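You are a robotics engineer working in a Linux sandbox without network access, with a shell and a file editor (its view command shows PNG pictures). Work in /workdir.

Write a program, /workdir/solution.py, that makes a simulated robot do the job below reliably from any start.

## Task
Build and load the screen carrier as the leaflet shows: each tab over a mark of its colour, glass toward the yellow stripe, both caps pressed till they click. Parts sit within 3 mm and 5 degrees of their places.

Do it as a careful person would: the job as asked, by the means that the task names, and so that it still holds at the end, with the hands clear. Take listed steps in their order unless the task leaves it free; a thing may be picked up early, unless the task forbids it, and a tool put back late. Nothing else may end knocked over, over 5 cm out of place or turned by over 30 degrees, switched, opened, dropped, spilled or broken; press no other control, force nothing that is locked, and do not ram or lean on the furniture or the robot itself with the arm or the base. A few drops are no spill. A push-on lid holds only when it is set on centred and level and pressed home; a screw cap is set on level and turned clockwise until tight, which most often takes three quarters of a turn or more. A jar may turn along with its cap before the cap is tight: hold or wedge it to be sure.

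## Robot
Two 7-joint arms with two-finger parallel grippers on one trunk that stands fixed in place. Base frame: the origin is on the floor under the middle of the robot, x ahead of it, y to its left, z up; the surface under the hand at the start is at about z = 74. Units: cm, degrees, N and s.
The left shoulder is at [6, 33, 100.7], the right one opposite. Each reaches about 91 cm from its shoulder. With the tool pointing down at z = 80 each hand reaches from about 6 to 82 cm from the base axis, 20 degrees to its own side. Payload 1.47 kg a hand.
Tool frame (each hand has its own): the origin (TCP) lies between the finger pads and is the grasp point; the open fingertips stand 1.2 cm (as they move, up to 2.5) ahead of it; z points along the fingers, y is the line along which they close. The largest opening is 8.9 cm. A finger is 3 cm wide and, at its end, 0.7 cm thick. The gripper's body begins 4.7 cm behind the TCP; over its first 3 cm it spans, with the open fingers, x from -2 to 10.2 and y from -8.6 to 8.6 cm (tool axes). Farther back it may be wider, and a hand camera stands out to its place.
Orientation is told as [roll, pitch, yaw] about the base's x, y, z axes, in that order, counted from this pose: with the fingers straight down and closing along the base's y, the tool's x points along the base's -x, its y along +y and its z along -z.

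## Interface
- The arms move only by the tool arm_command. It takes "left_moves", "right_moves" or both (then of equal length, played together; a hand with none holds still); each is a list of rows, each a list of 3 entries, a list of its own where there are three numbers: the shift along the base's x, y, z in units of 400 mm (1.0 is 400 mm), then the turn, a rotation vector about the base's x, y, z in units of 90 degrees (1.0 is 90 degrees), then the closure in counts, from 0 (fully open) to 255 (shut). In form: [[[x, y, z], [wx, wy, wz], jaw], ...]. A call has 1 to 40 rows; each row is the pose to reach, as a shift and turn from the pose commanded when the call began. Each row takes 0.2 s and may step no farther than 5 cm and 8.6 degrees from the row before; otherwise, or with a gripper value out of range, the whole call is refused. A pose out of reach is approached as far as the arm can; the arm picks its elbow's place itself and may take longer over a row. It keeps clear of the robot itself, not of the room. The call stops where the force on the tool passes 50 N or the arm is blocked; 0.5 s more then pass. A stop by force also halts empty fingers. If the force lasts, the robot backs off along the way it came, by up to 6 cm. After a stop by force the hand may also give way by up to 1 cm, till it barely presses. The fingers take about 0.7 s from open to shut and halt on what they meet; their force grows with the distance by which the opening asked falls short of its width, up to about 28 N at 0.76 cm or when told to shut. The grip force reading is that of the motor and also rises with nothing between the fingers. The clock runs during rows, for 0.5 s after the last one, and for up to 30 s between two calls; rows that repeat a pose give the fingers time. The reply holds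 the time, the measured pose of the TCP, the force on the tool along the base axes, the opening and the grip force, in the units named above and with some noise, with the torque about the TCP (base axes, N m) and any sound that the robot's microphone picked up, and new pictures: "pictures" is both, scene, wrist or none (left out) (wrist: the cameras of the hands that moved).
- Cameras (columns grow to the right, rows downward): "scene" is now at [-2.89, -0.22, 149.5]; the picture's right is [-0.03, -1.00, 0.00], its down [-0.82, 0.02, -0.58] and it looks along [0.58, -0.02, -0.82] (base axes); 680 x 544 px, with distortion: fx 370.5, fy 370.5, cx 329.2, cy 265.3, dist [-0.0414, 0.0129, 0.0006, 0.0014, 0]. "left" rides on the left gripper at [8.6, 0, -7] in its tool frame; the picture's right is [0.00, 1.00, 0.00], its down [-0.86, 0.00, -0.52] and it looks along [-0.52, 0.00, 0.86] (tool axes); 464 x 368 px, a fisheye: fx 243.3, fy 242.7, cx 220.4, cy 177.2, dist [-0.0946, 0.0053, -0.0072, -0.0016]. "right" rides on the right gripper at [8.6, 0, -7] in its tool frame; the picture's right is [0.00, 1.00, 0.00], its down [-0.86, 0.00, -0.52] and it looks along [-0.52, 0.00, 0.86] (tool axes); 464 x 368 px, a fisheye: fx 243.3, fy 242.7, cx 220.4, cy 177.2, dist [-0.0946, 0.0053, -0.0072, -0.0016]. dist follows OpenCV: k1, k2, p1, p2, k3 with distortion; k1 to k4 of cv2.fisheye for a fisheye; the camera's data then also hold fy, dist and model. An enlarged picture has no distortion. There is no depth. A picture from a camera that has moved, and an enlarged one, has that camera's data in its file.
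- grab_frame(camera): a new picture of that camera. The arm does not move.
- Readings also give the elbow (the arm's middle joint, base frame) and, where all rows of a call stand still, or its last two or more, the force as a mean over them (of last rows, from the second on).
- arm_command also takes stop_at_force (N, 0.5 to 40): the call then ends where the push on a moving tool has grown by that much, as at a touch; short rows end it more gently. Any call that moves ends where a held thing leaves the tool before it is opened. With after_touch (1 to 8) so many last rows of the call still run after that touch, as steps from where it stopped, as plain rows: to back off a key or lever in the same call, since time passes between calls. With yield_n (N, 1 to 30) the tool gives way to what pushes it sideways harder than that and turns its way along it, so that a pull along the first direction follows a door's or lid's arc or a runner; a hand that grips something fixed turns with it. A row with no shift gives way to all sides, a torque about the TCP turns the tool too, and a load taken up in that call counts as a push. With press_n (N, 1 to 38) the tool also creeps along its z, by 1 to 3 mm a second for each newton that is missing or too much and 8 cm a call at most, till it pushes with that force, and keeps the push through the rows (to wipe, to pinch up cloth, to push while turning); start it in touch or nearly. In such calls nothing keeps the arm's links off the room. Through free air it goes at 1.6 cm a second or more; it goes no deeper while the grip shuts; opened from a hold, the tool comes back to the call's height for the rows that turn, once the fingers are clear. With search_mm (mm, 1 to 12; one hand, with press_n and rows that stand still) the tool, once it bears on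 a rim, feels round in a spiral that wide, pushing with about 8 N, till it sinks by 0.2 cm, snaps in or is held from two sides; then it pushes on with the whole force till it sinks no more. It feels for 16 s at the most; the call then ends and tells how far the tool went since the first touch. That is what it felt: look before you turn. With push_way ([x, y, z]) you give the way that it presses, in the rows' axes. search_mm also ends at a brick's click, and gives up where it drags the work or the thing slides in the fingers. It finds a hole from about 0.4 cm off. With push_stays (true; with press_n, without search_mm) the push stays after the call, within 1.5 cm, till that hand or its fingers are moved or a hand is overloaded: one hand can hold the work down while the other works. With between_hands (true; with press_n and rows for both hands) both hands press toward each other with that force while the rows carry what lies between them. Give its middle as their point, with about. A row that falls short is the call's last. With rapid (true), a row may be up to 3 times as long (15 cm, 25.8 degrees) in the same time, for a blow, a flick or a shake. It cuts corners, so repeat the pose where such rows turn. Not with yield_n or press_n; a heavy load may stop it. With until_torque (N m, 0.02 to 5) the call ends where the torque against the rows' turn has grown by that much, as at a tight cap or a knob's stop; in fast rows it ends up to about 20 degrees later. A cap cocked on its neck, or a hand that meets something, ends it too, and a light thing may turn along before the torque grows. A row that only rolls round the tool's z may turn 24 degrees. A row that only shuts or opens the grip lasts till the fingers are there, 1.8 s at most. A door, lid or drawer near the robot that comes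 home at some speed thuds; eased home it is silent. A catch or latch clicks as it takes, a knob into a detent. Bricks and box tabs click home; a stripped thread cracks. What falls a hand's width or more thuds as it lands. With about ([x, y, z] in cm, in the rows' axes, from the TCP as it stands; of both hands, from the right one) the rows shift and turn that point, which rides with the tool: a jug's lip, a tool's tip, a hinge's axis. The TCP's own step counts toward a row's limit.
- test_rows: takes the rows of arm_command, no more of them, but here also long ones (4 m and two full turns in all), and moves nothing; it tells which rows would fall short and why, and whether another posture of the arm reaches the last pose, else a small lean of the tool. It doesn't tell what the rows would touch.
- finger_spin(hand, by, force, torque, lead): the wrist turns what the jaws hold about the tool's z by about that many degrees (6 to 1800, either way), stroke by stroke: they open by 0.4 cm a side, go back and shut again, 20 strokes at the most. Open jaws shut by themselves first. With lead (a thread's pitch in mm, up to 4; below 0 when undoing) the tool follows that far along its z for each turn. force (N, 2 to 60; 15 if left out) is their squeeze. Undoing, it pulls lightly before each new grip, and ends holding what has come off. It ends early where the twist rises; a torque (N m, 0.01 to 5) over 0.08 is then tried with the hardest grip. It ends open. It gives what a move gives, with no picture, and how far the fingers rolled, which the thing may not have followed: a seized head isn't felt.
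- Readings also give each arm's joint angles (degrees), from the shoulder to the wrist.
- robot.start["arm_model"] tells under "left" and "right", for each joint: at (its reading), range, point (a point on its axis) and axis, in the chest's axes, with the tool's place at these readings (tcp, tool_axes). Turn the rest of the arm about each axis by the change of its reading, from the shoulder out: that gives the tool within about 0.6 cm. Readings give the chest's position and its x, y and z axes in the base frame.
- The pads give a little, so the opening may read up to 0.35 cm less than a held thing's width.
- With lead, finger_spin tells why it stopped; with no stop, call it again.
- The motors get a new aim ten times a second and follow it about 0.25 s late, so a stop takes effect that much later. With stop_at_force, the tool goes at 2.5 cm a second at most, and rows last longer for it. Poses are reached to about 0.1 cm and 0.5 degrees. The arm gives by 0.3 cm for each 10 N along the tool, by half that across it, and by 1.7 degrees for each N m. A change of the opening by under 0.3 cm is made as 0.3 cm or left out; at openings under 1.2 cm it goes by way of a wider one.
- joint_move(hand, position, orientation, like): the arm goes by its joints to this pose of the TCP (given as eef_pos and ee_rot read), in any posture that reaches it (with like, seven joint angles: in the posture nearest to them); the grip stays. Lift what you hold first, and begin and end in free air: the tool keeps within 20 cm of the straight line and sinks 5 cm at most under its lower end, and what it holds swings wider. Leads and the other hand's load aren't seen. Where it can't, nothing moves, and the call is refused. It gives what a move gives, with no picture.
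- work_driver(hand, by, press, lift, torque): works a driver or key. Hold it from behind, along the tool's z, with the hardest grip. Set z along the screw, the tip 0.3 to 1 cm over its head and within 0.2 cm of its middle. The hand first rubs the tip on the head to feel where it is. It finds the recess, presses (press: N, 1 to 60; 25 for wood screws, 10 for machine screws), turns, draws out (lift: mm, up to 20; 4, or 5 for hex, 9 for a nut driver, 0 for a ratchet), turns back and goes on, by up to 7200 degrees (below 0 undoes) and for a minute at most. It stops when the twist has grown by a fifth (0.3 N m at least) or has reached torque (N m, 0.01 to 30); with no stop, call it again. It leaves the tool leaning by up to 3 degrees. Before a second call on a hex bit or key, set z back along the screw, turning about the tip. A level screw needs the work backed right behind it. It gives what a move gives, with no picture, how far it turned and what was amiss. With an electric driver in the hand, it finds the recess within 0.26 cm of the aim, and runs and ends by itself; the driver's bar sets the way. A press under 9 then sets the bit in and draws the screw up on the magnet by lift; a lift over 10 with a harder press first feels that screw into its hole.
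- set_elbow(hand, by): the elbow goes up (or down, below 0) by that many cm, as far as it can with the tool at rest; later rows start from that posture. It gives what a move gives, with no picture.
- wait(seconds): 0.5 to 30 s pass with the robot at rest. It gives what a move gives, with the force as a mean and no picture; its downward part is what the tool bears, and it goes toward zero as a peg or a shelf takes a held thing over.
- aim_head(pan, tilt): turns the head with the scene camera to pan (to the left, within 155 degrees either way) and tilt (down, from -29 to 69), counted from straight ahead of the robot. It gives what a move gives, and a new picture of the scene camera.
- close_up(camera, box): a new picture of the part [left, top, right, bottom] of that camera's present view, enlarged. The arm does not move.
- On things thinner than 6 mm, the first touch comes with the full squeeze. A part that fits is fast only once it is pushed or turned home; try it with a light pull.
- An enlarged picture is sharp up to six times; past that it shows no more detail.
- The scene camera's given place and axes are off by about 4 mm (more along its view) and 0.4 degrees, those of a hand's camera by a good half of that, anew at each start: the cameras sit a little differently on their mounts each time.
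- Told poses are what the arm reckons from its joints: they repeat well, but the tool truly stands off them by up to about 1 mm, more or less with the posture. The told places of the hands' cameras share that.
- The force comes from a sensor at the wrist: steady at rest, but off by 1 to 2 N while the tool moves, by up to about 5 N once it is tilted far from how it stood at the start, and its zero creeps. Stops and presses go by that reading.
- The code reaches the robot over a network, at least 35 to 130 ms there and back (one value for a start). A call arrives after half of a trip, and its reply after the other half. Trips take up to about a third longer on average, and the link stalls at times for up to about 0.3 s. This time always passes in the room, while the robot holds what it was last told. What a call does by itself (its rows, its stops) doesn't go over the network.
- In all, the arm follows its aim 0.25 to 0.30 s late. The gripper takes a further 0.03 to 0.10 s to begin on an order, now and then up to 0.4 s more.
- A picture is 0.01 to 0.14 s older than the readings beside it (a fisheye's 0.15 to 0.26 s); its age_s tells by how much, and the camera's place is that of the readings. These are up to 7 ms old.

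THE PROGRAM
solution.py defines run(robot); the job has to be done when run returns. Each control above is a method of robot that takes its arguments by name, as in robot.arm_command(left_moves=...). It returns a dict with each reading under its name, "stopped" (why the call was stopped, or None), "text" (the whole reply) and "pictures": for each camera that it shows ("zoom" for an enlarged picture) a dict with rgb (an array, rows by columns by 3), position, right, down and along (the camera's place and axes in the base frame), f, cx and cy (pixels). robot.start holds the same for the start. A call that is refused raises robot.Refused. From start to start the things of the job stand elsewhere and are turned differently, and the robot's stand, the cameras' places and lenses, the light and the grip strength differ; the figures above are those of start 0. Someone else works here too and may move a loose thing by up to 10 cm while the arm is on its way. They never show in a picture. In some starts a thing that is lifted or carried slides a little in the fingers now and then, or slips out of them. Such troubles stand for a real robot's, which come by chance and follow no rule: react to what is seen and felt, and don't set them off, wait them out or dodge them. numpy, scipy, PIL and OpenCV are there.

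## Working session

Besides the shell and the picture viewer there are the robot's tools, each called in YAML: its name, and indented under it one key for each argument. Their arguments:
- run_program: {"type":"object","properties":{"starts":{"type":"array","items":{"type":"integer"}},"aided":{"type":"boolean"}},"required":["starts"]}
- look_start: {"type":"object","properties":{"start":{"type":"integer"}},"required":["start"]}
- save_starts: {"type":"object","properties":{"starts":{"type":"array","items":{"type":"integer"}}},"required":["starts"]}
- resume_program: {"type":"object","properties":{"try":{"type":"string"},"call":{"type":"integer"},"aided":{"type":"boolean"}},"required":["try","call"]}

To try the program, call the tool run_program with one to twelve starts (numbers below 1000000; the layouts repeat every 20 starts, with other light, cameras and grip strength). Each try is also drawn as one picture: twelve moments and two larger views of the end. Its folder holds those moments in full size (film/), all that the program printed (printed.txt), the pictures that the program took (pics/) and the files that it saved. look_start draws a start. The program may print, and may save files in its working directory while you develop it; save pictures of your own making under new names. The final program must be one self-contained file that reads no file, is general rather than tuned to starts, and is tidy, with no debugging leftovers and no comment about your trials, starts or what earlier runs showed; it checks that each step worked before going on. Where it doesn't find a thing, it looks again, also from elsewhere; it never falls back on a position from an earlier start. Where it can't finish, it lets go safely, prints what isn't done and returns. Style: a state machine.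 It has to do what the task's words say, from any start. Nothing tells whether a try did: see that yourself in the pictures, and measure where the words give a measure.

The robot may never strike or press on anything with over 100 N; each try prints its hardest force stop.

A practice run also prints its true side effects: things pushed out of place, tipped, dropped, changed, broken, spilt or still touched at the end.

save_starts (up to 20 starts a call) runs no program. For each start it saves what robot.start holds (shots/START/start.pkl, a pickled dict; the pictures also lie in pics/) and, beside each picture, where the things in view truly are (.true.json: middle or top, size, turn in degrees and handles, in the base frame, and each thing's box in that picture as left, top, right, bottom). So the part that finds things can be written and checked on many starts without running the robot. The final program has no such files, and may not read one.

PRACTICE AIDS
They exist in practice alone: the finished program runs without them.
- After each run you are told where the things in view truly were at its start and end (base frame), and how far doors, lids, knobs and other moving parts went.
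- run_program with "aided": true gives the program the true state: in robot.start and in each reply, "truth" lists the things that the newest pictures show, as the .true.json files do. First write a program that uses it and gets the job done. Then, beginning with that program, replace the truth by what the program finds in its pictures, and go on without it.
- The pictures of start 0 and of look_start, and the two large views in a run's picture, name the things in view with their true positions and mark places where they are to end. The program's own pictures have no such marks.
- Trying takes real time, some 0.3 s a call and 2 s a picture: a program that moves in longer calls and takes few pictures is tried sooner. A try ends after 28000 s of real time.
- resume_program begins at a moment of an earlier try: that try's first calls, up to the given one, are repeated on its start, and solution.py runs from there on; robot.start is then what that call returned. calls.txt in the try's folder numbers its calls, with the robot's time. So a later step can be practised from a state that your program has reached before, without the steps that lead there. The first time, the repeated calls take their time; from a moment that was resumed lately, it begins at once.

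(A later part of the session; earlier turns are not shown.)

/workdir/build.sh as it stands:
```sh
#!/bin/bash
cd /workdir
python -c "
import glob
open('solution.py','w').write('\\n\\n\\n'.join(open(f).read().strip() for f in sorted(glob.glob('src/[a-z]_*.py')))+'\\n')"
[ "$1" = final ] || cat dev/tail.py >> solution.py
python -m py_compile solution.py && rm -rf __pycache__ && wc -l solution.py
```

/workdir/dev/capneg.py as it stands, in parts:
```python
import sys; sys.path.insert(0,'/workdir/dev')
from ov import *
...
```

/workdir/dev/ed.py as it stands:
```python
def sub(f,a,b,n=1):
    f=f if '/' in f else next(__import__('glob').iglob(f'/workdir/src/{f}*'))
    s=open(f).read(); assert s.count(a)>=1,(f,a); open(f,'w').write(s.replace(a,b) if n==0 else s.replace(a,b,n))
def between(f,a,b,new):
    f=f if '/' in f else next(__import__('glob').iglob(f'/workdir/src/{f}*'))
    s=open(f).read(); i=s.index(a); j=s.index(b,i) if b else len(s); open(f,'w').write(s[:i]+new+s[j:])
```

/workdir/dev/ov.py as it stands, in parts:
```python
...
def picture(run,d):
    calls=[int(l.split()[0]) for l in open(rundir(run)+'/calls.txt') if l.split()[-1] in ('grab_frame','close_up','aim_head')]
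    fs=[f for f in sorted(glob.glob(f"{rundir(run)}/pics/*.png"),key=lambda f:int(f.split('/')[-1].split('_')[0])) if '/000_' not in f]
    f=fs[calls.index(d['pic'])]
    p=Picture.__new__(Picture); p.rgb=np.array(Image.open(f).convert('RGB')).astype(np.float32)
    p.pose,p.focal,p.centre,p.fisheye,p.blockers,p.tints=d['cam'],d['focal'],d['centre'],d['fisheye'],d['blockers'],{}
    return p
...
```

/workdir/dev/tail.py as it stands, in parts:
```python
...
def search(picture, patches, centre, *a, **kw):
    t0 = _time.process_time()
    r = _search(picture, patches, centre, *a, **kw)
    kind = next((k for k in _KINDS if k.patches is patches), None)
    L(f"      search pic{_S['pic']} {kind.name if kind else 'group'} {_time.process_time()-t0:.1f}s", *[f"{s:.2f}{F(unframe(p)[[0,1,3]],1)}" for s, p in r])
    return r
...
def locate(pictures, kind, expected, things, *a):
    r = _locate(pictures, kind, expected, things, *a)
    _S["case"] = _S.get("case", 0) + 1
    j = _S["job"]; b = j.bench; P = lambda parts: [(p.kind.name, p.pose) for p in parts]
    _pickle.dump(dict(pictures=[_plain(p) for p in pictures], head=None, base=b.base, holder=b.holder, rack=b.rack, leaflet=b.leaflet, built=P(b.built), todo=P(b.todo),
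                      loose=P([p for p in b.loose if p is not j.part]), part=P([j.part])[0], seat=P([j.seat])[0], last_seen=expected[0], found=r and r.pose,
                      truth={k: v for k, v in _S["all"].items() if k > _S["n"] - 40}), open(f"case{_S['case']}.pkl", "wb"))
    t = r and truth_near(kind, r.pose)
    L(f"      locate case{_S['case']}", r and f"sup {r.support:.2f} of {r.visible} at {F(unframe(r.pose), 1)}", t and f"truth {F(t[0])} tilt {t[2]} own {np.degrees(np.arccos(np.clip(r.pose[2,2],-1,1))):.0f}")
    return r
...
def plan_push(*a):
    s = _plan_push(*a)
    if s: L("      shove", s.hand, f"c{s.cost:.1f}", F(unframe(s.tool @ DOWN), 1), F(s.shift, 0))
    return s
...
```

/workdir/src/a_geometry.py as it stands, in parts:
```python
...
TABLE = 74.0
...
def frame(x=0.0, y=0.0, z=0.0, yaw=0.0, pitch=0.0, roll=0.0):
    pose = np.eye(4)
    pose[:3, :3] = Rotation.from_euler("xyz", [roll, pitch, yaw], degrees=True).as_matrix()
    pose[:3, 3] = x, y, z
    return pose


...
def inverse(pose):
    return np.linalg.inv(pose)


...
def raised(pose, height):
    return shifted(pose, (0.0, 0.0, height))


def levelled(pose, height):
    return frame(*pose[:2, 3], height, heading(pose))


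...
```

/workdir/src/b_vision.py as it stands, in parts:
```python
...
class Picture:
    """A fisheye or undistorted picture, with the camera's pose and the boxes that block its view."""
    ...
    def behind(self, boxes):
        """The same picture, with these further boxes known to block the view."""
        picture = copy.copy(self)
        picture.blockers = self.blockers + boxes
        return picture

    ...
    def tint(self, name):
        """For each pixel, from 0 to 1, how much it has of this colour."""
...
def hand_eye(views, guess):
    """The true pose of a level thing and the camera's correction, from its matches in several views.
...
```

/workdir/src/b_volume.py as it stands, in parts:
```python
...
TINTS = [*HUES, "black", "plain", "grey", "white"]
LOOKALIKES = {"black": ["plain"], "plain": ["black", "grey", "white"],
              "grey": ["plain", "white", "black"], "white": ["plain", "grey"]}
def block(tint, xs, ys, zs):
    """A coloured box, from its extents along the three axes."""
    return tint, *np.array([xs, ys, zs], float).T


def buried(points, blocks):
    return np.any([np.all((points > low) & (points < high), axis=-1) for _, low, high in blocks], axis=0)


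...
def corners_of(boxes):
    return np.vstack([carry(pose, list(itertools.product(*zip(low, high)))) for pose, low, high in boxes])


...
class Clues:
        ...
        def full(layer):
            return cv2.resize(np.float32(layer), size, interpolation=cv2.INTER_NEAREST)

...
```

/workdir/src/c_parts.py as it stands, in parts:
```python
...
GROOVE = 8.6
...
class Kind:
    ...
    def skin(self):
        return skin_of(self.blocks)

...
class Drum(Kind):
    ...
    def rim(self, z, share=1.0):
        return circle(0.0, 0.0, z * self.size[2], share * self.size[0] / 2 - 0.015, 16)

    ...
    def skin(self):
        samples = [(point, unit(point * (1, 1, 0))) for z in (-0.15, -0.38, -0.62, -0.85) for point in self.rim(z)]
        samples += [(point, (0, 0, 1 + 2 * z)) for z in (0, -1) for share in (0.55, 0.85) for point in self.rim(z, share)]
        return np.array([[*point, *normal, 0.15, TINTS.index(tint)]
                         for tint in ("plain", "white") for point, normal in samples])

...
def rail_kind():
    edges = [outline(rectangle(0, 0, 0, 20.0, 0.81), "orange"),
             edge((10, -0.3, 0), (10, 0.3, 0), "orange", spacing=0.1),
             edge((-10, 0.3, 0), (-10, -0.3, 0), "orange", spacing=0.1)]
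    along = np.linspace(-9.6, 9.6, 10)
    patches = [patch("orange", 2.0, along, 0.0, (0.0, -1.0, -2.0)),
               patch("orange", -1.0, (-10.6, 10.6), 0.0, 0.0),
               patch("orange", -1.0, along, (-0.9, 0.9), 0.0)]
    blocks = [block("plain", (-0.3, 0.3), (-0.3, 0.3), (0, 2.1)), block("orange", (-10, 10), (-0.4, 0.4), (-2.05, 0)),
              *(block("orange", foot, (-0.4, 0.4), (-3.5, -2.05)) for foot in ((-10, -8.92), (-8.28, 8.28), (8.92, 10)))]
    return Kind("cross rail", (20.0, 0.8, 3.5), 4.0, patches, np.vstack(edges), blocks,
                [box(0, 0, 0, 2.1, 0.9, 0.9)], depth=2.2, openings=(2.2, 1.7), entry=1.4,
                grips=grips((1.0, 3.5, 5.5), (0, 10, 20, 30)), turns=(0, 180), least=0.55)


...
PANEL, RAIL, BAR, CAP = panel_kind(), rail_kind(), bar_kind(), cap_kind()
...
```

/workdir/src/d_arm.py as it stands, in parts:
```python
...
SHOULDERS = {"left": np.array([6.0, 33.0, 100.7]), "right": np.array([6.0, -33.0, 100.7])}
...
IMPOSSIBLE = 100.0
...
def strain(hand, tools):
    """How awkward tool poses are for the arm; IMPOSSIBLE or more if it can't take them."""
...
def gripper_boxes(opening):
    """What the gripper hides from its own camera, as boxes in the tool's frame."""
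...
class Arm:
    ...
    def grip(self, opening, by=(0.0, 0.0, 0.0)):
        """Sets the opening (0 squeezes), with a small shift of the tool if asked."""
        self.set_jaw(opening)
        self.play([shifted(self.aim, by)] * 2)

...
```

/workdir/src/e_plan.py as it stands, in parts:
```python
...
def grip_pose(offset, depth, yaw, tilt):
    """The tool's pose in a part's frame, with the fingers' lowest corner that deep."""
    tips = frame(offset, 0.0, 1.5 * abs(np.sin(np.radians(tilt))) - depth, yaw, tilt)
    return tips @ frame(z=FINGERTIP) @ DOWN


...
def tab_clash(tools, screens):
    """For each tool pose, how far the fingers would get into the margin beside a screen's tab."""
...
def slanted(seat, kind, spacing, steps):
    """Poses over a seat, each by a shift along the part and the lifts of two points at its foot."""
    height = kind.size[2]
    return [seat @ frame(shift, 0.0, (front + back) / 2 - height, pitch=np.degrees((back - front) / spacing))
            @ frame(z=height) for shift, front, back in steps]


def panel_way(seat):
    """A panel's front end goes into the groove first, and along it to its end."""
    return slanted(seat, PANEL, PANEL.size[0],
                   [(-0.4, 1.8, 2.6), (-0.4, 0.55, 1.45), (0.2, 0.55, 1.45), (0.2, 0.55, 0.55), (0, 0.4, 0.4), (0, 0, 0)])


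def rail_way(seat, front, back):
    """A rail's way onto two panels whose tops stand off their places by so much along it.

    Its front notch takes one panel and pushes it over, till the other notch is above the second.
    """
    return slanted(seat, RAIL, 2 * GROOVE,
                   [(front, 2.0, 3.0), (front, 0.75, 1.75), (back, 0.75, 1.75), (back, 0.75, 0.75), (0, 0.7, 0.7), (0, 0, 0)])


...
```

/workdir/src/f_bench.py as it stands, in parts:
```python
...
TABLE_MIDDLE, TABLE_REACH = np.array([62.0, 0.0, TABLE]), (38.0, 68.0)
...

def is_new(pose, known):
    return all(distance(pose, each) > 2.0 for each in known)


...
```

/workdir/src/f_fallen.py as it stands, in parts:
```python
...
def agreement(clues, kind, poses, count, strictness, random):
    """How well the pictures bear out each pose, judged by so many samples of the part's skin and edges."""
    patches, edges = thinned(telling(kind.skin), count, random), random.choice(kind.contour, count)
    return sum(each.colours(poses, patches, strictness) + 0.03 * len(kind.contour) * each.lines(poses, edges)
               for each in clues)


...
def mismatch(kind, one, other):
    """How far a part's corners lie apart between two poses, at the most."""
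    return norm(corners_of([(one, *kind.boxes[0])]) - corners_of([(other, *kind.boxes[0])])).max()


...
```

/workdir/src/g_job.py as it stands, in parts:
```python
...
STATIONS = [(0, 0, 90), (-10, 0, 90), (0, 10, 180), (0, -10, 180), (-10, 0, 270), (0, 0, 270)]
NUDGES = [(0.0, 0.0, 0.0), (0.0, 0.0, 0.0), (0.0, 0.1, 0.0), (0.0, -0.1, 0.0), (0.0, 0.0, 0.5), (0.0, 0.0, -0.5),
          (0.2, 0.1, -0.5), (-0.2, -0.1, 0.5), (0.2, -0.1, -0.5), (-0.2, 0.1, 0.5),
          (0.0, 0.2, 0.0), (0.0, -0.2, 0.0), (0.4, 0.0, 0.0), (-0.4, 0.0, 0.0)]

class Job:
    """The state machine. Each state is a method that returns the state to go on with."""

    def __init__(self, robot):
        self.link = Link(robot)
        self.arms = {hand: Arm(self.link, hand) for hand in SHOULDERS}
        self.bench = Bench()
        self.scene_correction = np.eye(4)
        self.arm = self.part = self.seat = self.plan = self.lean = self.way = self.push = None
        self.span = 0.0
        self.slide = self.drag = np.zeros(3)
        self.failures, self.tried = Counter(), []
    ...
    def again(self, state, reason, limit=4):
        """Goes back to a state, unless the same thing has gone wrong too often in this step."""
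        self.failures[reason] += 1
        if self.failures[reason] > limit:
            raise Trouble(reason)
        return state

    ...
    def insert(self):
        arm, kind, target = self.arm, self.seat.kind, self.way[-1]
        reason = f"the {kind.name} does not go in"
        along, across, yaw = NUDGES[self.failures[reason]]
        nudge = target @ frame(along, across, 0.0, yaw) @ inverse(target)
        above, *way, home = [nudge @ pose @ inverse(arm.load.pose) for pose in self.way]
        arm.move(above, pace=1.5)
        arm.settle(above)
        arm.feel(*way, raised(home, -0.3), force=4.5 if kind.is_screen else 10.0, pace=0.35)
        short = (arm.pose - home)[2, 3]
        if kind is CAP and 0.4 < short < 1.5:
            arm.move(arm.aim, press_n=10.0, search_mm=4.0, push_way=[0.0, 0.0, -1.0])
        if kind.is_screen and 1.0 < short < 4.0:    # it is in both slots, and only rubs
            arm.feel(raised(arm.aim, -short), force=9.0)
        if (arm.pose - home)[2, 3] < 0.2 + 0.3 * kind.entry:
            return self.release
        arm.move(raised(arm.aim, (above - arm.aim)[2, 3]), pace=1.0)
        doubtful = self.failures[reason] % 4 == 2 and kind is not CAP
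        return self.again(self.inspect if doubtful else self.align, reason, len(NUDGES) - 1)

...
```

```bash
cd /workdir && cat dev/tally.sh; dev/tally.sh 049; grep -A14 "^grasp" runs/049_start111/log.txt | head -24 | cut -c1-220; cat dev/scrstop.py; python dev/scrstop.py 049 046
```

```text
#!/bin/bash
# tally.sh RUNPREFIX: one line a start
for d in /workdir/runs/$1*; do echo -n "$(basename $d | sed s/start//): "; awk '
/^STATE/{printf "|%s", $2} /INJECT/{printf " I"} /left the tool/{printf " DROP"} /^recover/{printf " r"} /^salvage/{printf " s"} /^inspect/{printf " i"} /^hand_over/{printf " H"} /^push_free/{printf " P"} /^(right_cap|stand_cap)/{printf " U"}
/^survey/{printf " sv"} /^find_base/{if (NR>5) printf " fb"} /STUCK/{printf " x"} /      grip /{printf "%s", $3} /fingers miss/{printf " miss"} /not where/{printf " nw"} /slides in/{printf " sl"} /not click/{printf " nc"} /^GIVE/{printf " %s", $0} /^finish/{printf " DONE"}' $d/log.txt | sed 's/\(|[0-9]*\)\(|[0-9]*\)*\(|[0-9]*\)/\3/g'; echo; done
049_111: |10 nw|13 nw sv|14 DONE
grasp red screen step 5
    #152 t310 r n2 [57.81 -32.15 89.18] [0.0 0.2 -92.7] F [0.1 -0.1 0.3] M [0.02 0.03 0.00] o 1.48     
    #153 t313 r n8 [64.42 -29.65 85.49] [0.0 0.2 -92.7] F [0.2 0.1 0.3] M [-0.02 0.04 0.00] o 1.48     
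    #154 t314 r n6 [64.54 -29.68 83.93] [0.1 0.2 -92.7] F [-0.2 -0.2 1.7] M [0.01 -0.03 0.00] o 1.48   {'stop_at_force': 6.0} row 6 (right hand): force changed by as much as was asked; the command 
    #155 t316 r n2 [63.89 -29.57 84.00] [0.1 0.2 -92.7] F [0.2 0.0 0.1] M [0.00 0.04 0.01] o 0.81     
    #156 t317 r n3 [63.81 -29.57 82.79] [0.1 0.2 -92.7] F [-0.1 -0.1 0.4] M [0.01 -0.02 -0.01] o 0.81   {'stop_at_force': 6.0}  
    #157 t318 r n2 [63.98 -29.57 82.86] [0.6 0.2 -92.8] F [2.9 0.0 0.3] M [-0.03 -0.25 0.01] o 0.3     
    #158 t319 r n3 [63.81 -29.55 84.73] [0.0 0.2 -92.7] F [-0.1 0.3 -0.3] M [-0.04 -0.02 0.01] o 0.3     
align red screen step 5
    #159 t323 r n16 [65.05 -3.51 92.63] [-0.1 0.1 -74.6] F [-0.1 -0.3 0.0] M [0.05 0.00 0.01] o 0.3 J[7 46 34 63 -24 77 -67]    
    #160 t325 r n6 [65.12 -3.47 90.06] [-0.1 0.1 -74.6] F [0.0 -0.1 0.2] M [0.02 -0.01 0.01] o 0.3   {'stop_at_force': 4.5}  
      held truth: rel [0.11 0.07 0.05] yaw -0.4 tilt 0 own 0
      load moved [0.00 -0.00 -0.00 -0.00 0.00 -0.00] truth [0.11 0.07 0.05] -0.4 tilt 0
      fit3 pic161 group sup 0.94 of 378 moved [-0.00 0.06 0.00 -0.05 0.00 0.00] at [60.52 -4.98 74.00 15.43] 
insert red screen step 5
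--
grasp purple screen step 6
    #172 t349 r n2 [52.17 -26.52 89.29] [-0.1 -0.1 87.4] F [-0.1 -0.1 0.5] M [0.02 -0.02 0.01] o 1.48     
    #173 t351 r n8 [57.78 -29.88 85.52] [0.0 0.0 86.9] F [0.0 0.3 0.6] M [-0.04 0.01 0.01] o 1.48     
    #174 t353 r n6 [57.77 -29.82 82.84] [0.0 0.0 86.9] F [0.0 -0.2 0.6] M [0.03 0.00 0.01] o 1.48   {'stop_at_force': 6.0}  
    #175 t354 r n2 [57.89 -29.85 82.90] [-0.4 0.0 87.1] F [2.6 -0.2 0.3] M [0.01 -0.19 0.07] o 0.3     
    #176 t356 r n3 [57.73 -29.86 84.81] [0.1 0.0 86.9] F [0.0 0.1 -0.3] M [-0.02 -0.01 0.00] o 0.3     
align purple screen step 6
    #177 t360 r n16 [62.93 -4.58 92.76] [-0.1 -0.2 105.5] F [0.2 0.0 0.2] M [0.00 0.02 0.01] o 0.3 J[13 36 20 74 -12 71 108]    
import sys,re,glob,numpy as np
tot=0;first=0
for pre in sys.argv[1:]:
  for d in sorted(glob.glob(f'/workdir/runs/{pre}*')):
    try: L=open(d+'/log.txt').read().split('\n')
    except: continue
    seq={}
    for i,l in enumerate(L):
        m=re.match(r'insert \w+ screen step (\d+)',l)
        if m:
            j=next((k for k in range(i,len(L)) if 'stop_at_force' in L[k]),None)
            if j is None: continue
            v=lambda s,key:np.array(re.search(key+r'\[(.*?)\]',s)[1].split(),float)
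            a,b=L[j-1],L[j]
            lift=v(b,r'n\d+ ')[2]-v(a,r'n\d+ ')[2]+6.7
            yaw=np.radians(v(b,r'\] ')[2]); pl=next(x for x in L[i::-1] if x.startswith('      plan')); flip=abs(float(pl.split('] [')[-1].split()[3]))>90
            ax=np.array([np.cos(yaw),np.sin(yaw),0])*(-1 if flip else 1); ay=np.cross([0,0,1],ax)
            F=v(b,'F ')-v(a,'F '); M=v(b,'M ')-v(a,'M ')
            res=next((x for x in L[i:] if 'short' in x or x.startswith('recover')),'')
            seq.setdefault(m[1],[]).append('ok' if 'ok' in res else f"h{lift:.1f} Fa{F@ax:+.1f} Fc{F@ay:+.1f} Mp{M@ay:+.2f} Mz{M[2]:+.2f}")
    for k,v in seq.items():
        tot+=1; first+=len(v)>1
        if len(v)>1 and '-q' not in sys.argv: print(d[-3:],k,' | '.join(v))
print(first,'of',tot)
109 4 h4.8 Fa-1.3 Fc+0.1 Mp+0.28 Mz-0.01 | h5.0 Fa-1.0 Fc-0.6 Mp+0.27 Mz-0.02 | h4.8 Fa-0.9 Fc-0.5 Mp+0.35 Mz+0.01 | ok
109 5 h5.2 Fa-1.0 Fc+0.3 Mp+0.04 Mz+0.01 | ok
109 6 h5.0 Fa-2.7 Fc+0.5 Mp+0.19 Mz+0.05 | h4.9 Fa-0.2 Fc-1.4 Mp+0.06 Mz-0.14 | h5.0 Fa-0.9 Fc-0.2 Mp+0.03 Mz+0.00 | ok
109 8 h5.0 Fa+0.0 Fc-1.0 Mp+0.01 Mz-0.04 | h5.0 Fa-0.5 Fc-0.1 Mp+0.05 Mz+0.00 | h5.1 Fa-0.1 Fc-0.5 Mp+0.08 Mz+0.03 | ok
109 9 h5.0 Fa-0.4 Fc+0.3 Mp+0.03 Mz+0.00 | h5.2 Fa-1.6 Fc-0.1 Mp+0.03 Mz-0.01 | h5.1 Fa-0.7 Fc-0.1 Mp+0.02 Mz-0.01 | ok
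109 10 h4.7 Fa-2.6 Fc-1.0 Mp+0.12 Mz-0.05 | h4.9 Fa-2.8 Fc-0.3 Mp+0.18 Mz-0.02 | h4.9 Fa-2.5 Fc+0.6 Mp+0.17 Mz+0.04 | ok
6 of 13
```

```bash
cd /workdir && sed -n 58,133p src/a_geometry.py; cat src/b_volume.py; ./build.sh final; awk 'length>120{print FILENAME": "FNR": "length}' src/*.py | wc -l; python - <<'EOF'
import ast,re,collections
s=open('/workdir/solution.py').read(); t=ast.parse(s)
names=collections.Counter(re.findall(r'\w+',re.sub(r'#.*','',s)))
for n in ast.walk(t):
    if isinstance(n,(ast.FunctionDef,ast.ClassDef)) and names[n.name]<2: print('unused',n.name)
    if isinstance(n,ast.alias) and names[(n.asname or n.name)]<2: print('import',n.name)
    if isinstance(n,ast.Name) and isinstance(n.ctx,ast.Store) and names[n.id]<2: print('var',n.id)
    if isinstance(n,ast.FunctionDef):
        used={x.id for x in ast.walk(n) if isinstance(x,ast.Name) and isinstance(x.ctx,ast.Load)}
        for a in n.args.args:
            if a.arg not in used and a.arg!='self': print('arg',n.name,a.arg)
        for x in ast.walk(n):
            if isinstance(x,ast.Name) and isinstance(x.ctx,ast.Store) and x.id not in used and x.id!='_': print('local',n.name,x.id)
EOF
```

```text
def carry(pose, points):
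    """The points, moved by the pose; by each pose, if there are several."""
    return turned(pose, points) + (pose[:3, 3] if pose.ndim == 2 else pose[..., None, :3, 3])


def turned(pose, vectors):
    return np.asarray(vectors, float) @ np.swapaxes(pose[..., :3, :3], -1, -2).copy()


def shifted(pose, by):
    return frame(*by) @ pose


def distance(one, other):
    """Between two poses, seen from above."""
    return np.linalg.norm((one - other)[:2, 3])


def raised(pose, height):
    return shifted(pose, (0.0, 0.0, height))


def levelled(pose, height):
    return frame(*pose[:2, 3], height, heading(pose))


def heading(pose):
    return np.degrees(np.arctan2(pose[1, 0], pose[0, 0]))


def halfway(one, other):
    turn = Rotation.from_matrix([one[:3, :3], other[:3, :3]]).mean().as_matrix()
    return stacked([turn], (one + other)[:3, 3] / 2)[0]


def glide(start, end, pace, rounds=0):
    """Even steps of a tool from one pose to the other, with so many more full turns on the way.

    It turns about the vertical where it points down at both ends, else about its own axis.
    """
    axis = np.array([0.0, 0.0, -1.0]) if max(start[2, 2], end[2, 2]) < -0.7 else start[:3, 2]
    turn, shift = Rotation.from_matrix(end[:3, :3] @ start[:3, :3].T), (end - start)[:3, 3]
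    swing = unit(np.cross(axis, turn.apply(axis))) * np.arccos(np.clip(axis @ turn.apply(axis), -1, 1))
    twist = (Rotation.from_rotvec(-swing) * turn).as_rotvec() + 2 * np.pi * rounds * axis
    count = int(np.ceil(max(0.5, norm(shift) / pace, np.degrees(np.hypot(norm(swing), norm(twist))) / 8.0)))
    shares = np.arange(1, count + 1)[:, None] / count
    turns = (Rotation.from_rotvec(shares * swing) * Rotation.from_rotvec(shares * twist)).as_matrix()
    return list(stacked(turns @ start[:3, :3], start[:3, 3] + shares * shift))


def dot(one, other):
    return np.einsum("...i,...i", one, other)


def norm(vector):
    return np.sqrt(dot(vector, vector))


def unit(vector):
    vector = np.asarray(vector, float)
    return vector / np.maximum(norm(vector), 1e-9)[..., None]


def wrap(angle):
    return (angle + 180.0) % 360.0 - 180.0


def direction(angle):
    return np.array([np.cos(np.radians(angle)), np.sin(np.radians(angle)), 0.0])


def bearing(vector):
    return np.degrees(np.arctan2(vector[1], vector[0]))


# ---------------------------------------------------------------- bodies that may lie any way round

TINTS = [*HUES, "black", "plain", "grey", "white"]
LOOKALIKES = {"black": ["plain"], "plain": ["black", "grey", "white"],
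              "grey": ["plain", "white", "black"], "white": ["plain", "grey"]}


def block(tint, xs, ys, zs):
    """A coloured box, from its extents along the three axes."""
    return tint, *np.array([xs, ys, zs], float).T


def buried(points, blocks):
    return np.any([np.all((points > low) & (points < high), axis=-1) for _, low, high in blocks], axis=0)


def faces(blocks):
    """The colour, centre, normal and two half sides of each face that is more than a line."""
    for (tint, low, high), axis, side in itertools.product(blocks, range(3), (-1, 1)):
        out, first, second = np.roll(np.diag(high - low) / 2, -axis, axis=0)
        if min(first.sum(), second.sum()) > 0.06:
            yield tint, (low + high) / 2 + side * out, side * unit(out), first, side * second


def skin_of(blocks, spacing=0.35):
    """Samples of a body's surface. Each row holds a point, its normal, its area and its colour."""
    rows = []
    for tint, centre, normal, *sides in faces(blocks):
        counts = np.ceil(2 * np.linalg.norm(sides, axis=1) / spacing)
        shares = list(itertools.product(*((2 * np.arange(count) + 1) / count - 1 for count in counts)))
        points, area = centre + np.array(shares) @ sides, 4 * np.linalg.norm(np.cross(*sides)) / len(shares)
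        rows += [[*point, *normal, area, TINTS.index(tint)] for point in points[~buried(points + 0.005 * normal, blocks)]]
    return np.array(rows)


def contour_of(blocks):
    """The edges of a body's faces, for fitting from any side."""
    rows = []
    for tint, centre, normal, *sides in faces(blocks):
        edges = outline(centre + np.array([(-1, -1), (1, -1), (1, 1), (-1, 1)]) @ sides, tint, normal=normal)
        points, out = edges[:, :3], 0.005 * edges[:, 6:9]
        alike = [each for each in blocks if each[0] == tint]
        beneath, beyond = points + out - 0.05 * normal, points + out - 0.005 * normal
        edges[:, 15] = ~buried(beneath, blocks)
        rows.append(edges[~buried(points - out + 0.005 * normal, blocks) & ~buried(beyond, alike)])
    return np.vstack(rows)


def corners_of(boxes):
    return np.vstack([carry(pose, list(itertools.product(*zip(low, high)))) for pose, low, high in boxes])


def overlap(boxes, obstacles, margin=0.0):
    """How deep the boxes get into the obstacles and the margin round them, in all.

    Each is a pose with two corners. The boxes may have many poses each, and there is a sum for each of them.
    """
    total = np.zeros(boxes[0][0].shape[:-2])
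    for (poses, low, high), (pose, other_low, other_high) in itertools.product(boxes, obstacles):
        local, half, other_half = inverse(pose) @ poses, (high - low) / 2, (other_high - other_low) / 2
        offset = carry(local, [low + half]).reshape(*total.shape, 3) - other_low - other_half
        near = np.all(np.abs(offset) < other_half + np.abs(local[..., :3, :3]) @ half + margin, axis=-1)
        if near.any():
            turns = local[near][:, :3, :3]
            own = np.swapaxes(turns, 1, 2)
            crossed = [unit(np.cross(own, axis) + 1e-6) for axis in np.eye(3)]
            axes = np.concatenate([own, np.broadcast_to(np.eye(3), own.shape), *crossed], axis=1)
            gaps = np.abs(dot(axes, offset[near][:, None])) - np.abs(axes @ turns) @ half - np.abs(axes) @ other_half
            total[near] += np.maximum(0.0, margin - gaps.max(axis=1))
    return total


class Clues:
    """What a picture shows beyond the known blocks: for each colour, from -1 (not here) to 1 (here, and new)."""

    def __init__(self, picture, known):
        self.picture, self.eye = picture, picture.pose[:3, 3]
        size = picture.rgb.shape[1::-1]
        step = picture.focal[0] / 100
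        rays = picture.rays(np.stack(np.meshgrid(*(np.arange(step / 2, side, step) for side in size)), -1))
        depths = np.array([pierce(self.eye, rays, pose, low, high) for pose, _, low, high in known])
        shown = np.array([tint for _, tint, _, _ in known])[depths.argmin(axis=0)]
        seen = picture.sees(self.eye + 20.0 * rays)

        def full(layer):
            return cv2.resize(np.float32(layer), size, interpolation=cv2.INTER_NEAREST)

        self.depth = full(ndimage.minimum_filter(np.where(seen, depths.min(axis=0), 0.0), 2))
        self.gains = np.array([
            picture.tint(tint) * (2 - full(ndimage.maximum_filter(np.isin(shown, [tint, "any", *LOOKALIKES.get(tint, [])]), 5))) - 1
            for tint in TINTS])
        logs = cv2.GaussianBlur(np.log(picture.rgb + 25), (0, 0), 0.8)
        slopes = np.gradient(logs, axis=1) + 1j * np.gradient(logs, axis=0)
        grain = np.sum(slopes ** 2, axis=2) / (np.sum(np.abs(slopes) ** 2, axis=2) + 0.003)
        self.grain = ndimage.gaussian_filter(grain, 1.2)    # each edge's normal, with its angle doubled

    def find(self, points):
        """The points' pixels, their rows and columns, and whether they are in open view."""
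        pixels = self.picture.project(points)
        cells = tuple(np.clip(pixels[..., 1 - k] + 0.5, 0, self.depth.shape[k] - 1).astype(int) for k in (0, 1))
        return pixels, cells, norm(points - self.eye) < self.depth[cells] + 0.8

    def gain(self, points, tints):
        _, cells, in_view = self.find(points)
        return self.gains[(tints, *cells)] * in_view

    def colours(self, poses, skin, strictness):
        """For each pose, the area of the skin that the picture bears out, less that which it denies."""
        facing = np.maximum(0.0, dot(unit(carry(inverse(poses), [self.eye]) - skin[:, :3]), skin[:, 3:6]))
        gains = self.gain(carry(poses, skin[:, :3]), skin[:, 7].astype(int))
        return (np.maximum(-strictness, gains) * facing) @ skin[:, 6]

    def lines(self, poses, edges):
        """For each pose, the share of the edges that run along edges of the picture."""
        pixels, cells, in_view = self.find(carry(poses, edges[:, :3]))
        along = unit(self.picture.project(carry(poses, edges[:, :3] + 0.1 * edges[:, 3:6])) - pixels) @ (1, -1j)
        usable = clean(edges, carry(inverse(poses), [self.eye])) & in_view
        return np.mean(-(self.grain[cells] * along ** 2).real * usable, axis=1)


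2487 solution.py
20
unused __getitem__
```

```bash
cd /workdir && ls runs/049_start111 | tr '\n' ' '; cat > /tmp/e4.py <<'EOF'
import sys; sys.path.insert(0,'/workdir/dev')
from ed import *
sub('/workdir/dev/tail.py','_S["all"].items()','_S.get("all", {}).items()')
sub('g_job','NUDGES[self.failures[reason]]','NUDGES[self.failures[reason] % len(NUDGES)]')
sub('g_job','reason, len(NUDGES) - 1)','reason, 2 * len(NUDGES))')
between('g_job','NUDGES = [','\n\n\nclass Job','''NUDGES = [(0.0, 0.0, 0.0), (0.0, 0.0, 0.0), (-0.2, 0.0, 0.0), (0.0, 0.1, 0.0), (0.0, -0.1, 0.0),
          (0.0, 0.0, 0.5), (0.0, 0.0, -0.5), (0.2, 0.1, -0.5), (-0.2, -0.1, 0.5), (0.2, -0.1, -0.5), (-0.2, 0.1, 0.5),
          (0.0, 0.2, 0.0), (0.0, -0.2, 0.0), (0.4, 0.0, 0.0), (-0.4, 0.0, 0.0)]    # along, across, yaw''')
EOF
python /tmp/e4.py; ./build.sh; awk 'length>120{print FILENAME": "FNR": "$0}' src/*.py; df -h /workdir | tail -1; du -sh runs
```

```text
calls.txt film film.png fits.pkl log.txt pics printed.txt solution.py state10.pkl state11.pkl state12.pkl state13.pkl state14.pkl state5.pkl state6.pkl state7.pkl state8.pkl state9.pkl 2712 solution.py
src/b_volume.py: 32:         rows += [[*point, *normal, area, TINTS.index(tint)] for point in points[~buried(points + 0.005 * normal, blocks)]]
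src/b_volume.py: 90:             picture.tint(tint) * (2 - full(ndimage.maximum_filter(np.isin(shown, [tint, "any", *LOOKALIKES.get(tint, [])]), 5))) - 1
src/c_parts.py: 76:         samples += [(point, (0, 0, 1 + 2 * z)) for z in (0, -1) for share in (0.55, 0.85) for point in self.rim(z, share)]
src/c_parts.py: 135:               *(block("orange", foot, (-0.4, 0.4), (-3.5, -2.05)) for foot in ((-10, -8.92), (-8.28, 8.28), (8.92, 10)))]
src/d_arm.py: 99:         return Picture(data, self.camera_correction).behind([(self.pose, *each) for each in gripper_boxes(self.opening)])
src/e_plan.py: 49:         take = crowded + 10 * tab_clash(taking, screens) ** 2 + np.maximum(strain(hand, taking), strain(hand, raised(taking, 2.0)))
src/e_plan.py: 98:     costs = {each: strain(each, tools) + strain(each, raised(tools, 1.5)) + effort + (each != hand) for each in SHOULDERS}
src/e_plan.py: 184:                    [(-0.4, 1.8, 2.6), (-0.4, 0.55, 1.45), (0.2, 0.55, 1.45), (0.2, 0.55, 0.55), (0, 0.4, 0.4), (0, 0, 0)])
src/e_plan.py: 193:                    [(front, 2.0, 3.0), (front, 0.75, 1.75), (back, 0.75, 1.75), (back, 0.75, 0.75), (0, 0.7, 0.7), (0, 0, 0)])
src/e_rescue.py: 39:     for yaw, tilt, offset, depth in itertools.product(range(0, 360, 15), range(-180, 180, 15), (-0.7, 0, 0.7), (0.4, 0.8)):
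src/e_rescue.py: 95:                 + IMPOSSIBLE * unfit + 15 * np.maximum(0.0, clash - usual) ** 2 + tilt / 20 + (offset / kind.size[0] * 6) ** 2)
src/e_rescue.py: 143:     opening, lean, turns = (4.0, -10.0, (90, 270)) if np.ptp(corners_of(body)[:, 2]) < 0.6 else (0.0, 0.0, range(0, 360, 90))
src/e_rescue.py: 146:     swerves = np.array([middle @ frame(y=aside, yaw=yaw) @ inverse(middle) for aside in (0, -0.5, 0.5) for yaw in (0, -6, 6)])
src/e_rescue.py: 150:         tools = np.array([frame(*spot, ahead) @ frame(x=-back, pitch=lean) @ frame(x=opening / 2) @ grip_pose(0.0, 0.0, yaw, tilt)
src/f_bench.py: 20:     return [pose for _, pose in search(picture, kind.patches, TABLE_MIDDLE + (0, 0, kind.rest), TABLE_REACH, kind.headings,
src/f_fallen.py: 51:             poses += list(seeds[np.argsort(-agreement(clues, kind, seeds, 60, 0.2, random))[:40 if tint == skin[-1, 7] else 15]])
src/f_fallen.py: 152:     return pose @ middle @ frame(roll=lean) @ inverse(middle) if abs(np.radians(lean)) * height < width < height else pose
src/g_job.py: 119:             solution = all(sights) and hand_eye([sight.matches[0] for sight in sights], levelled(sights[-1].pose, TABLE))
src/g_job.py: 214:         return self.grasp if mismatch(self.part.kind, before, self.part.pose) < 1.8 else self.again(self.choose, reason, 6)
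src/g_job.py: 375:         self.push = kind is not CAP and plan_push(goal, part, things, self.tried, grip.costs + 2.5 * len(self.tried) - 5.0)
/dev/vda        252G  5.8G   76G   8% /
4.4G	runs
```

```bash
cd /workdir && cat > /tmp/e5.py <<'EOF'
import sys; sys.path.insert(0,'/workdir/dev')
from ed import *
sub('b_volume','''        rows += [[*point, *normal, area, TINTS.index(tint)] for point in points[~buried(points + 0.005 * normal, blocks)]]
''','''        bare = ~buried(points + 0.005 * normal, blocks)
        rows += [[*point, *normal, area, TINTS.index(tint)] for point in points[bare]]
''')
between('b_volume','''        self.depth = full(''','''        logs = cv2''','''        def explained(tint):
            return full(ndimage.maximum_filter(np.isin(shown, [tint, "any", *LOOKALIKES.get(tint, [])]), 5))

        self.depth = full(ndimage.minimum_filter(np.where(seen, depths.min(axis=0), 0.0), 2))
        self.gains = np.array([picture.tint(tint) * (2 - explained(tint)) - 1 for tint in TINTS])
''')
sub('c_parts','''        samples += [(point, (0, 0, 1 + 2 * z)) for z in (0, -1) for share in (0.55, 0.85) for point in self.rim(z, share)]
''','''        samples += [(point, (0, 0, 1 + 2 * z))
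                    for z in (0, -1) for share in (0.55, 0.85) for point in self.rim(z, share)]
''')
sub('c_parts','''    blocks = [block("plain", (-0.3, 0.3), (-0.3, 0.3), (0, 2.1)), block("orange", (-10, 10), (-0.4, 0.4), (-2.05, 0)),
              *(block("orange", foot, (-0.4, 0.4), (-3.5, -2.05)) for foot in ((-10, -8.92), (-8.28, 8.28), (8.92, 10)))]
''','''    feet = ((-10, -8.92), (-8.28, 8.28), (8.92, 10))
    blocks = [block("plain", (-0.3, 0.3), (-0.3, 0.3), (0, 2.1)), block("orange", (-10, 10), (-0.4, 0.4), (-2.05, 0)),
              *(block("orange", foot, (-0.4, 0.4), (-3.5, -2.05)) for foot in feet)]
''')
sub('d_arm','''        return Picture(data, self.camera_correction).behind([(self.pose, *each) for each in gripper_boxes(self.opening)])
''','''        gripper = [(self.pose, *each) for each in gripper_boxes(self.opening)]
        return Picture(data, self.camera_correction).behind(gripper)
''')
sub('e_plan','''        take = crowded + 10 * tab_clash(taking, screens) ** 2 + np.maximum(strain(hand, taking), strain(hand, raised(taking, 2.0)))
''','''        take = crowded + 10 * tab_clash(taking, screens) ** 2 + np.maximum(
            strain(hand, taking), strain(hand, raised(taking, 2.0)))
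''')
sub('e_plan','''    costs = {each: strain(each, tools) + strain(each, raised(tools, 1.5)) + effort + (each != hand) for each in SHOULDERS}
''','''    costs = {each: strain(each, tools) + strain(each, raised(tools, 1.5)) + effort + (each != hand)
             for each in SHOULDERS}
''')
sub('e_plan','''    return slanted(seat, PANEL, PANEL.size[0],
                   [(-0.4, 1.8, 2.6), (-0.4, 0.55, 1.45), (0.2, 0.55, 1.45), (0.2, 0.55, 0.55), (0, 0.4, 0.4), (0, 0, 0)])
''','''    return slanted(seat, PANEL, PANEL.size[0], [(-0.4, 1.8, 2.6), (-0.4, 0.55, 1.45), (0.2, 0.55, 1.45),
                                                (0.2, 0.55, 0.55), (0, 0.4, 0.4), (0, 0, 0)])
''')
sub('e_plan','''    return slanted(seat, RAIL, 2 * GROOVE,
                   [(front, 2.0, 3.0), (front, 0.75, 1.75), (back, 0.75, 1.75), (back, 0.75, 0.75), (0, 0.7, 0.7), (0, 0, 0)])
''','''    return slanted(seat, RAIL, 2 * GROOVE, [(front, 2.0, 3.0), (front, 0.75, 1.75), (back, 0.75, 1.75),
                                            (back, 0.75, 0.75), (0, 0.7, 0.7), (0, 0, 0)])
''')
sub('e_rescue','''    for yaw, tilt, offset, depth in itertools.product(range(0, 360, 15), range(-180, 180, 15), (-0.7, 0, 0.7), (0.4, 0.8)):
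''','''    for yaw, tilt, offset, depth in itertools.product(
            range(0, 360, 15), range(-180, 180, 15), (-0.7, 0, 0.7), (0.4, 0.8)):
''')
sub('e_rescue','''                + IMPOSSIBLE * unfit + 15 * np.maximum(0.0, clash - usual) ** 2 + tilt / 20 + (offset / kind.size[0] * 6) ** 2)
''','''                + IMPOSSIBLE * unfit + 15 * np.maximum(0.0, clash - usual) ** 2
                + tilt / 20 + (offset / kind.size[0] * 6) ** 2)
''')
sub('e_rescue','''    opening, lean, turns = (4.0, -10.0, (90, 270)) if np.ptp(corners_of(body)[:, 2]) < 0.6 else (0.0, 0.0, range(0, 360, 90))
''','''    thin = np.ptp(corners_of(body)[:, 2]) < 0.6
    opening, lean, turns = (4.0, -10.0, (90, 270)) if thin else (0.0, 0.0, range(0, 360, 90))
''')
sub('e_rescue','''    swerves = np.array([middle @ frame(y=aside, yaw=yaw) @ inverse(middle) for aside in (0, -0.5, 0.5) for yaw in (0, -6, 6)])
''','''    swerves = np.array([middle @ frame(y=aside, yaw=yaw) @ inverse(middle)
                        for aside in (0, -0.5, 0.5) for yaw in (0, -6, 6)])
''')
sub('e_rescue','''        tools = np.array([frame(*spot, ahead) @ frame(x=-back, pitch=lean) @ frame(x=opening / 2) @ grip_pose(0.0, 0.0, yaw, tilt)
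                          for spot in spots for back in (1.6, 2.4) for yaw in turns for tilt in range(-30, 31, 15)])
''','''        starts = [frame(*place, ahead) @ frame(x=-back, pitch=lean) @ frame(x=opening / 2)
                  for place in spots for back in (1.6, 2.4)]
        tools = np.array([start @ grip_pose(0.0, 0.0, yaw, tilt)
                          for start in starts for yaw in turns for tilt in range(-30, 31, 15)])
''')
between('f_bench','''    return [pose for _, pose in search(picture, kind.patches, TABLE_MIDDLE +''','''\n\ndef is_new''','''    found = search(picture, kind.patches, TABLE_MIDDLE + (0, 0, kind.rest), TABLE_REACH, kind.headings,
                   min(0.3, kind.size[0] / 11), 12, (kind.size[0], 2.5), least)
    return [pose for _, pose in found]
''')
sub('f_fallen','''            poses += list(seeds[np.argsort(-agreement(clues, kind, seeds, 60, 0.2, random))[:40 if tint == skin[-1, 7] else 15]])
''','''            ranks = np.argsort(-agreement(clues, kind, seeds, 60, 0.2, random))
            poses += list(seeds[ranks[:40 if tint == skin[-1, 7] else 15]])
''')
sub('f_fallen','''    return pose @ middle @ frame(roll=lean) @ inverse(middle) if abs(np.radians(lean)) * height < width < height else pose
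''','''    if abs(np.radians(lean)) * height < width < height:
        return pose @ middle @ frame(roll=lean) @ inverse(middle)
    return pose
''')
sub('g_job','''            solution = all(sights) and hand_eye([sight.matches[0] for sight in sights], levelled(sights[-1].pose, TABLE))
''','''            solution = all(sights) and hand_eye([each.matches[0] for each in sights], levelled(sights[-1].pose, TABLE))
''')
sub('g_job','''        return self.grasp if mismatch(self.part.kind, before, self.part.pose) < 1.8 else self.again(self.choose, reason, 6)
''','''        moved = mismatch(self.part.kind, before, self.part.pose) > 1.8
        return self.again(self.choose, reason, 6) if moved else self.grasp
''')
sub('g_job','''        self.push = kind is not CAP and plan_push(goal, part, things, self.tried, grip.costs + 2.5 * len(self.tried) - 5.0)
''','''        worth = grip.costs + 2.5 * len(self.tried) - 5.0
        self.push = kind is not CAP and plan_push(goal, part, things, self.tried, worth)
''')
EOF
python /tmp/e5.py; ./build.sh; awk 'length>120{print FILENAME": "FNR": "$0}' src/*.py
```

```text
2731 solution.py
```

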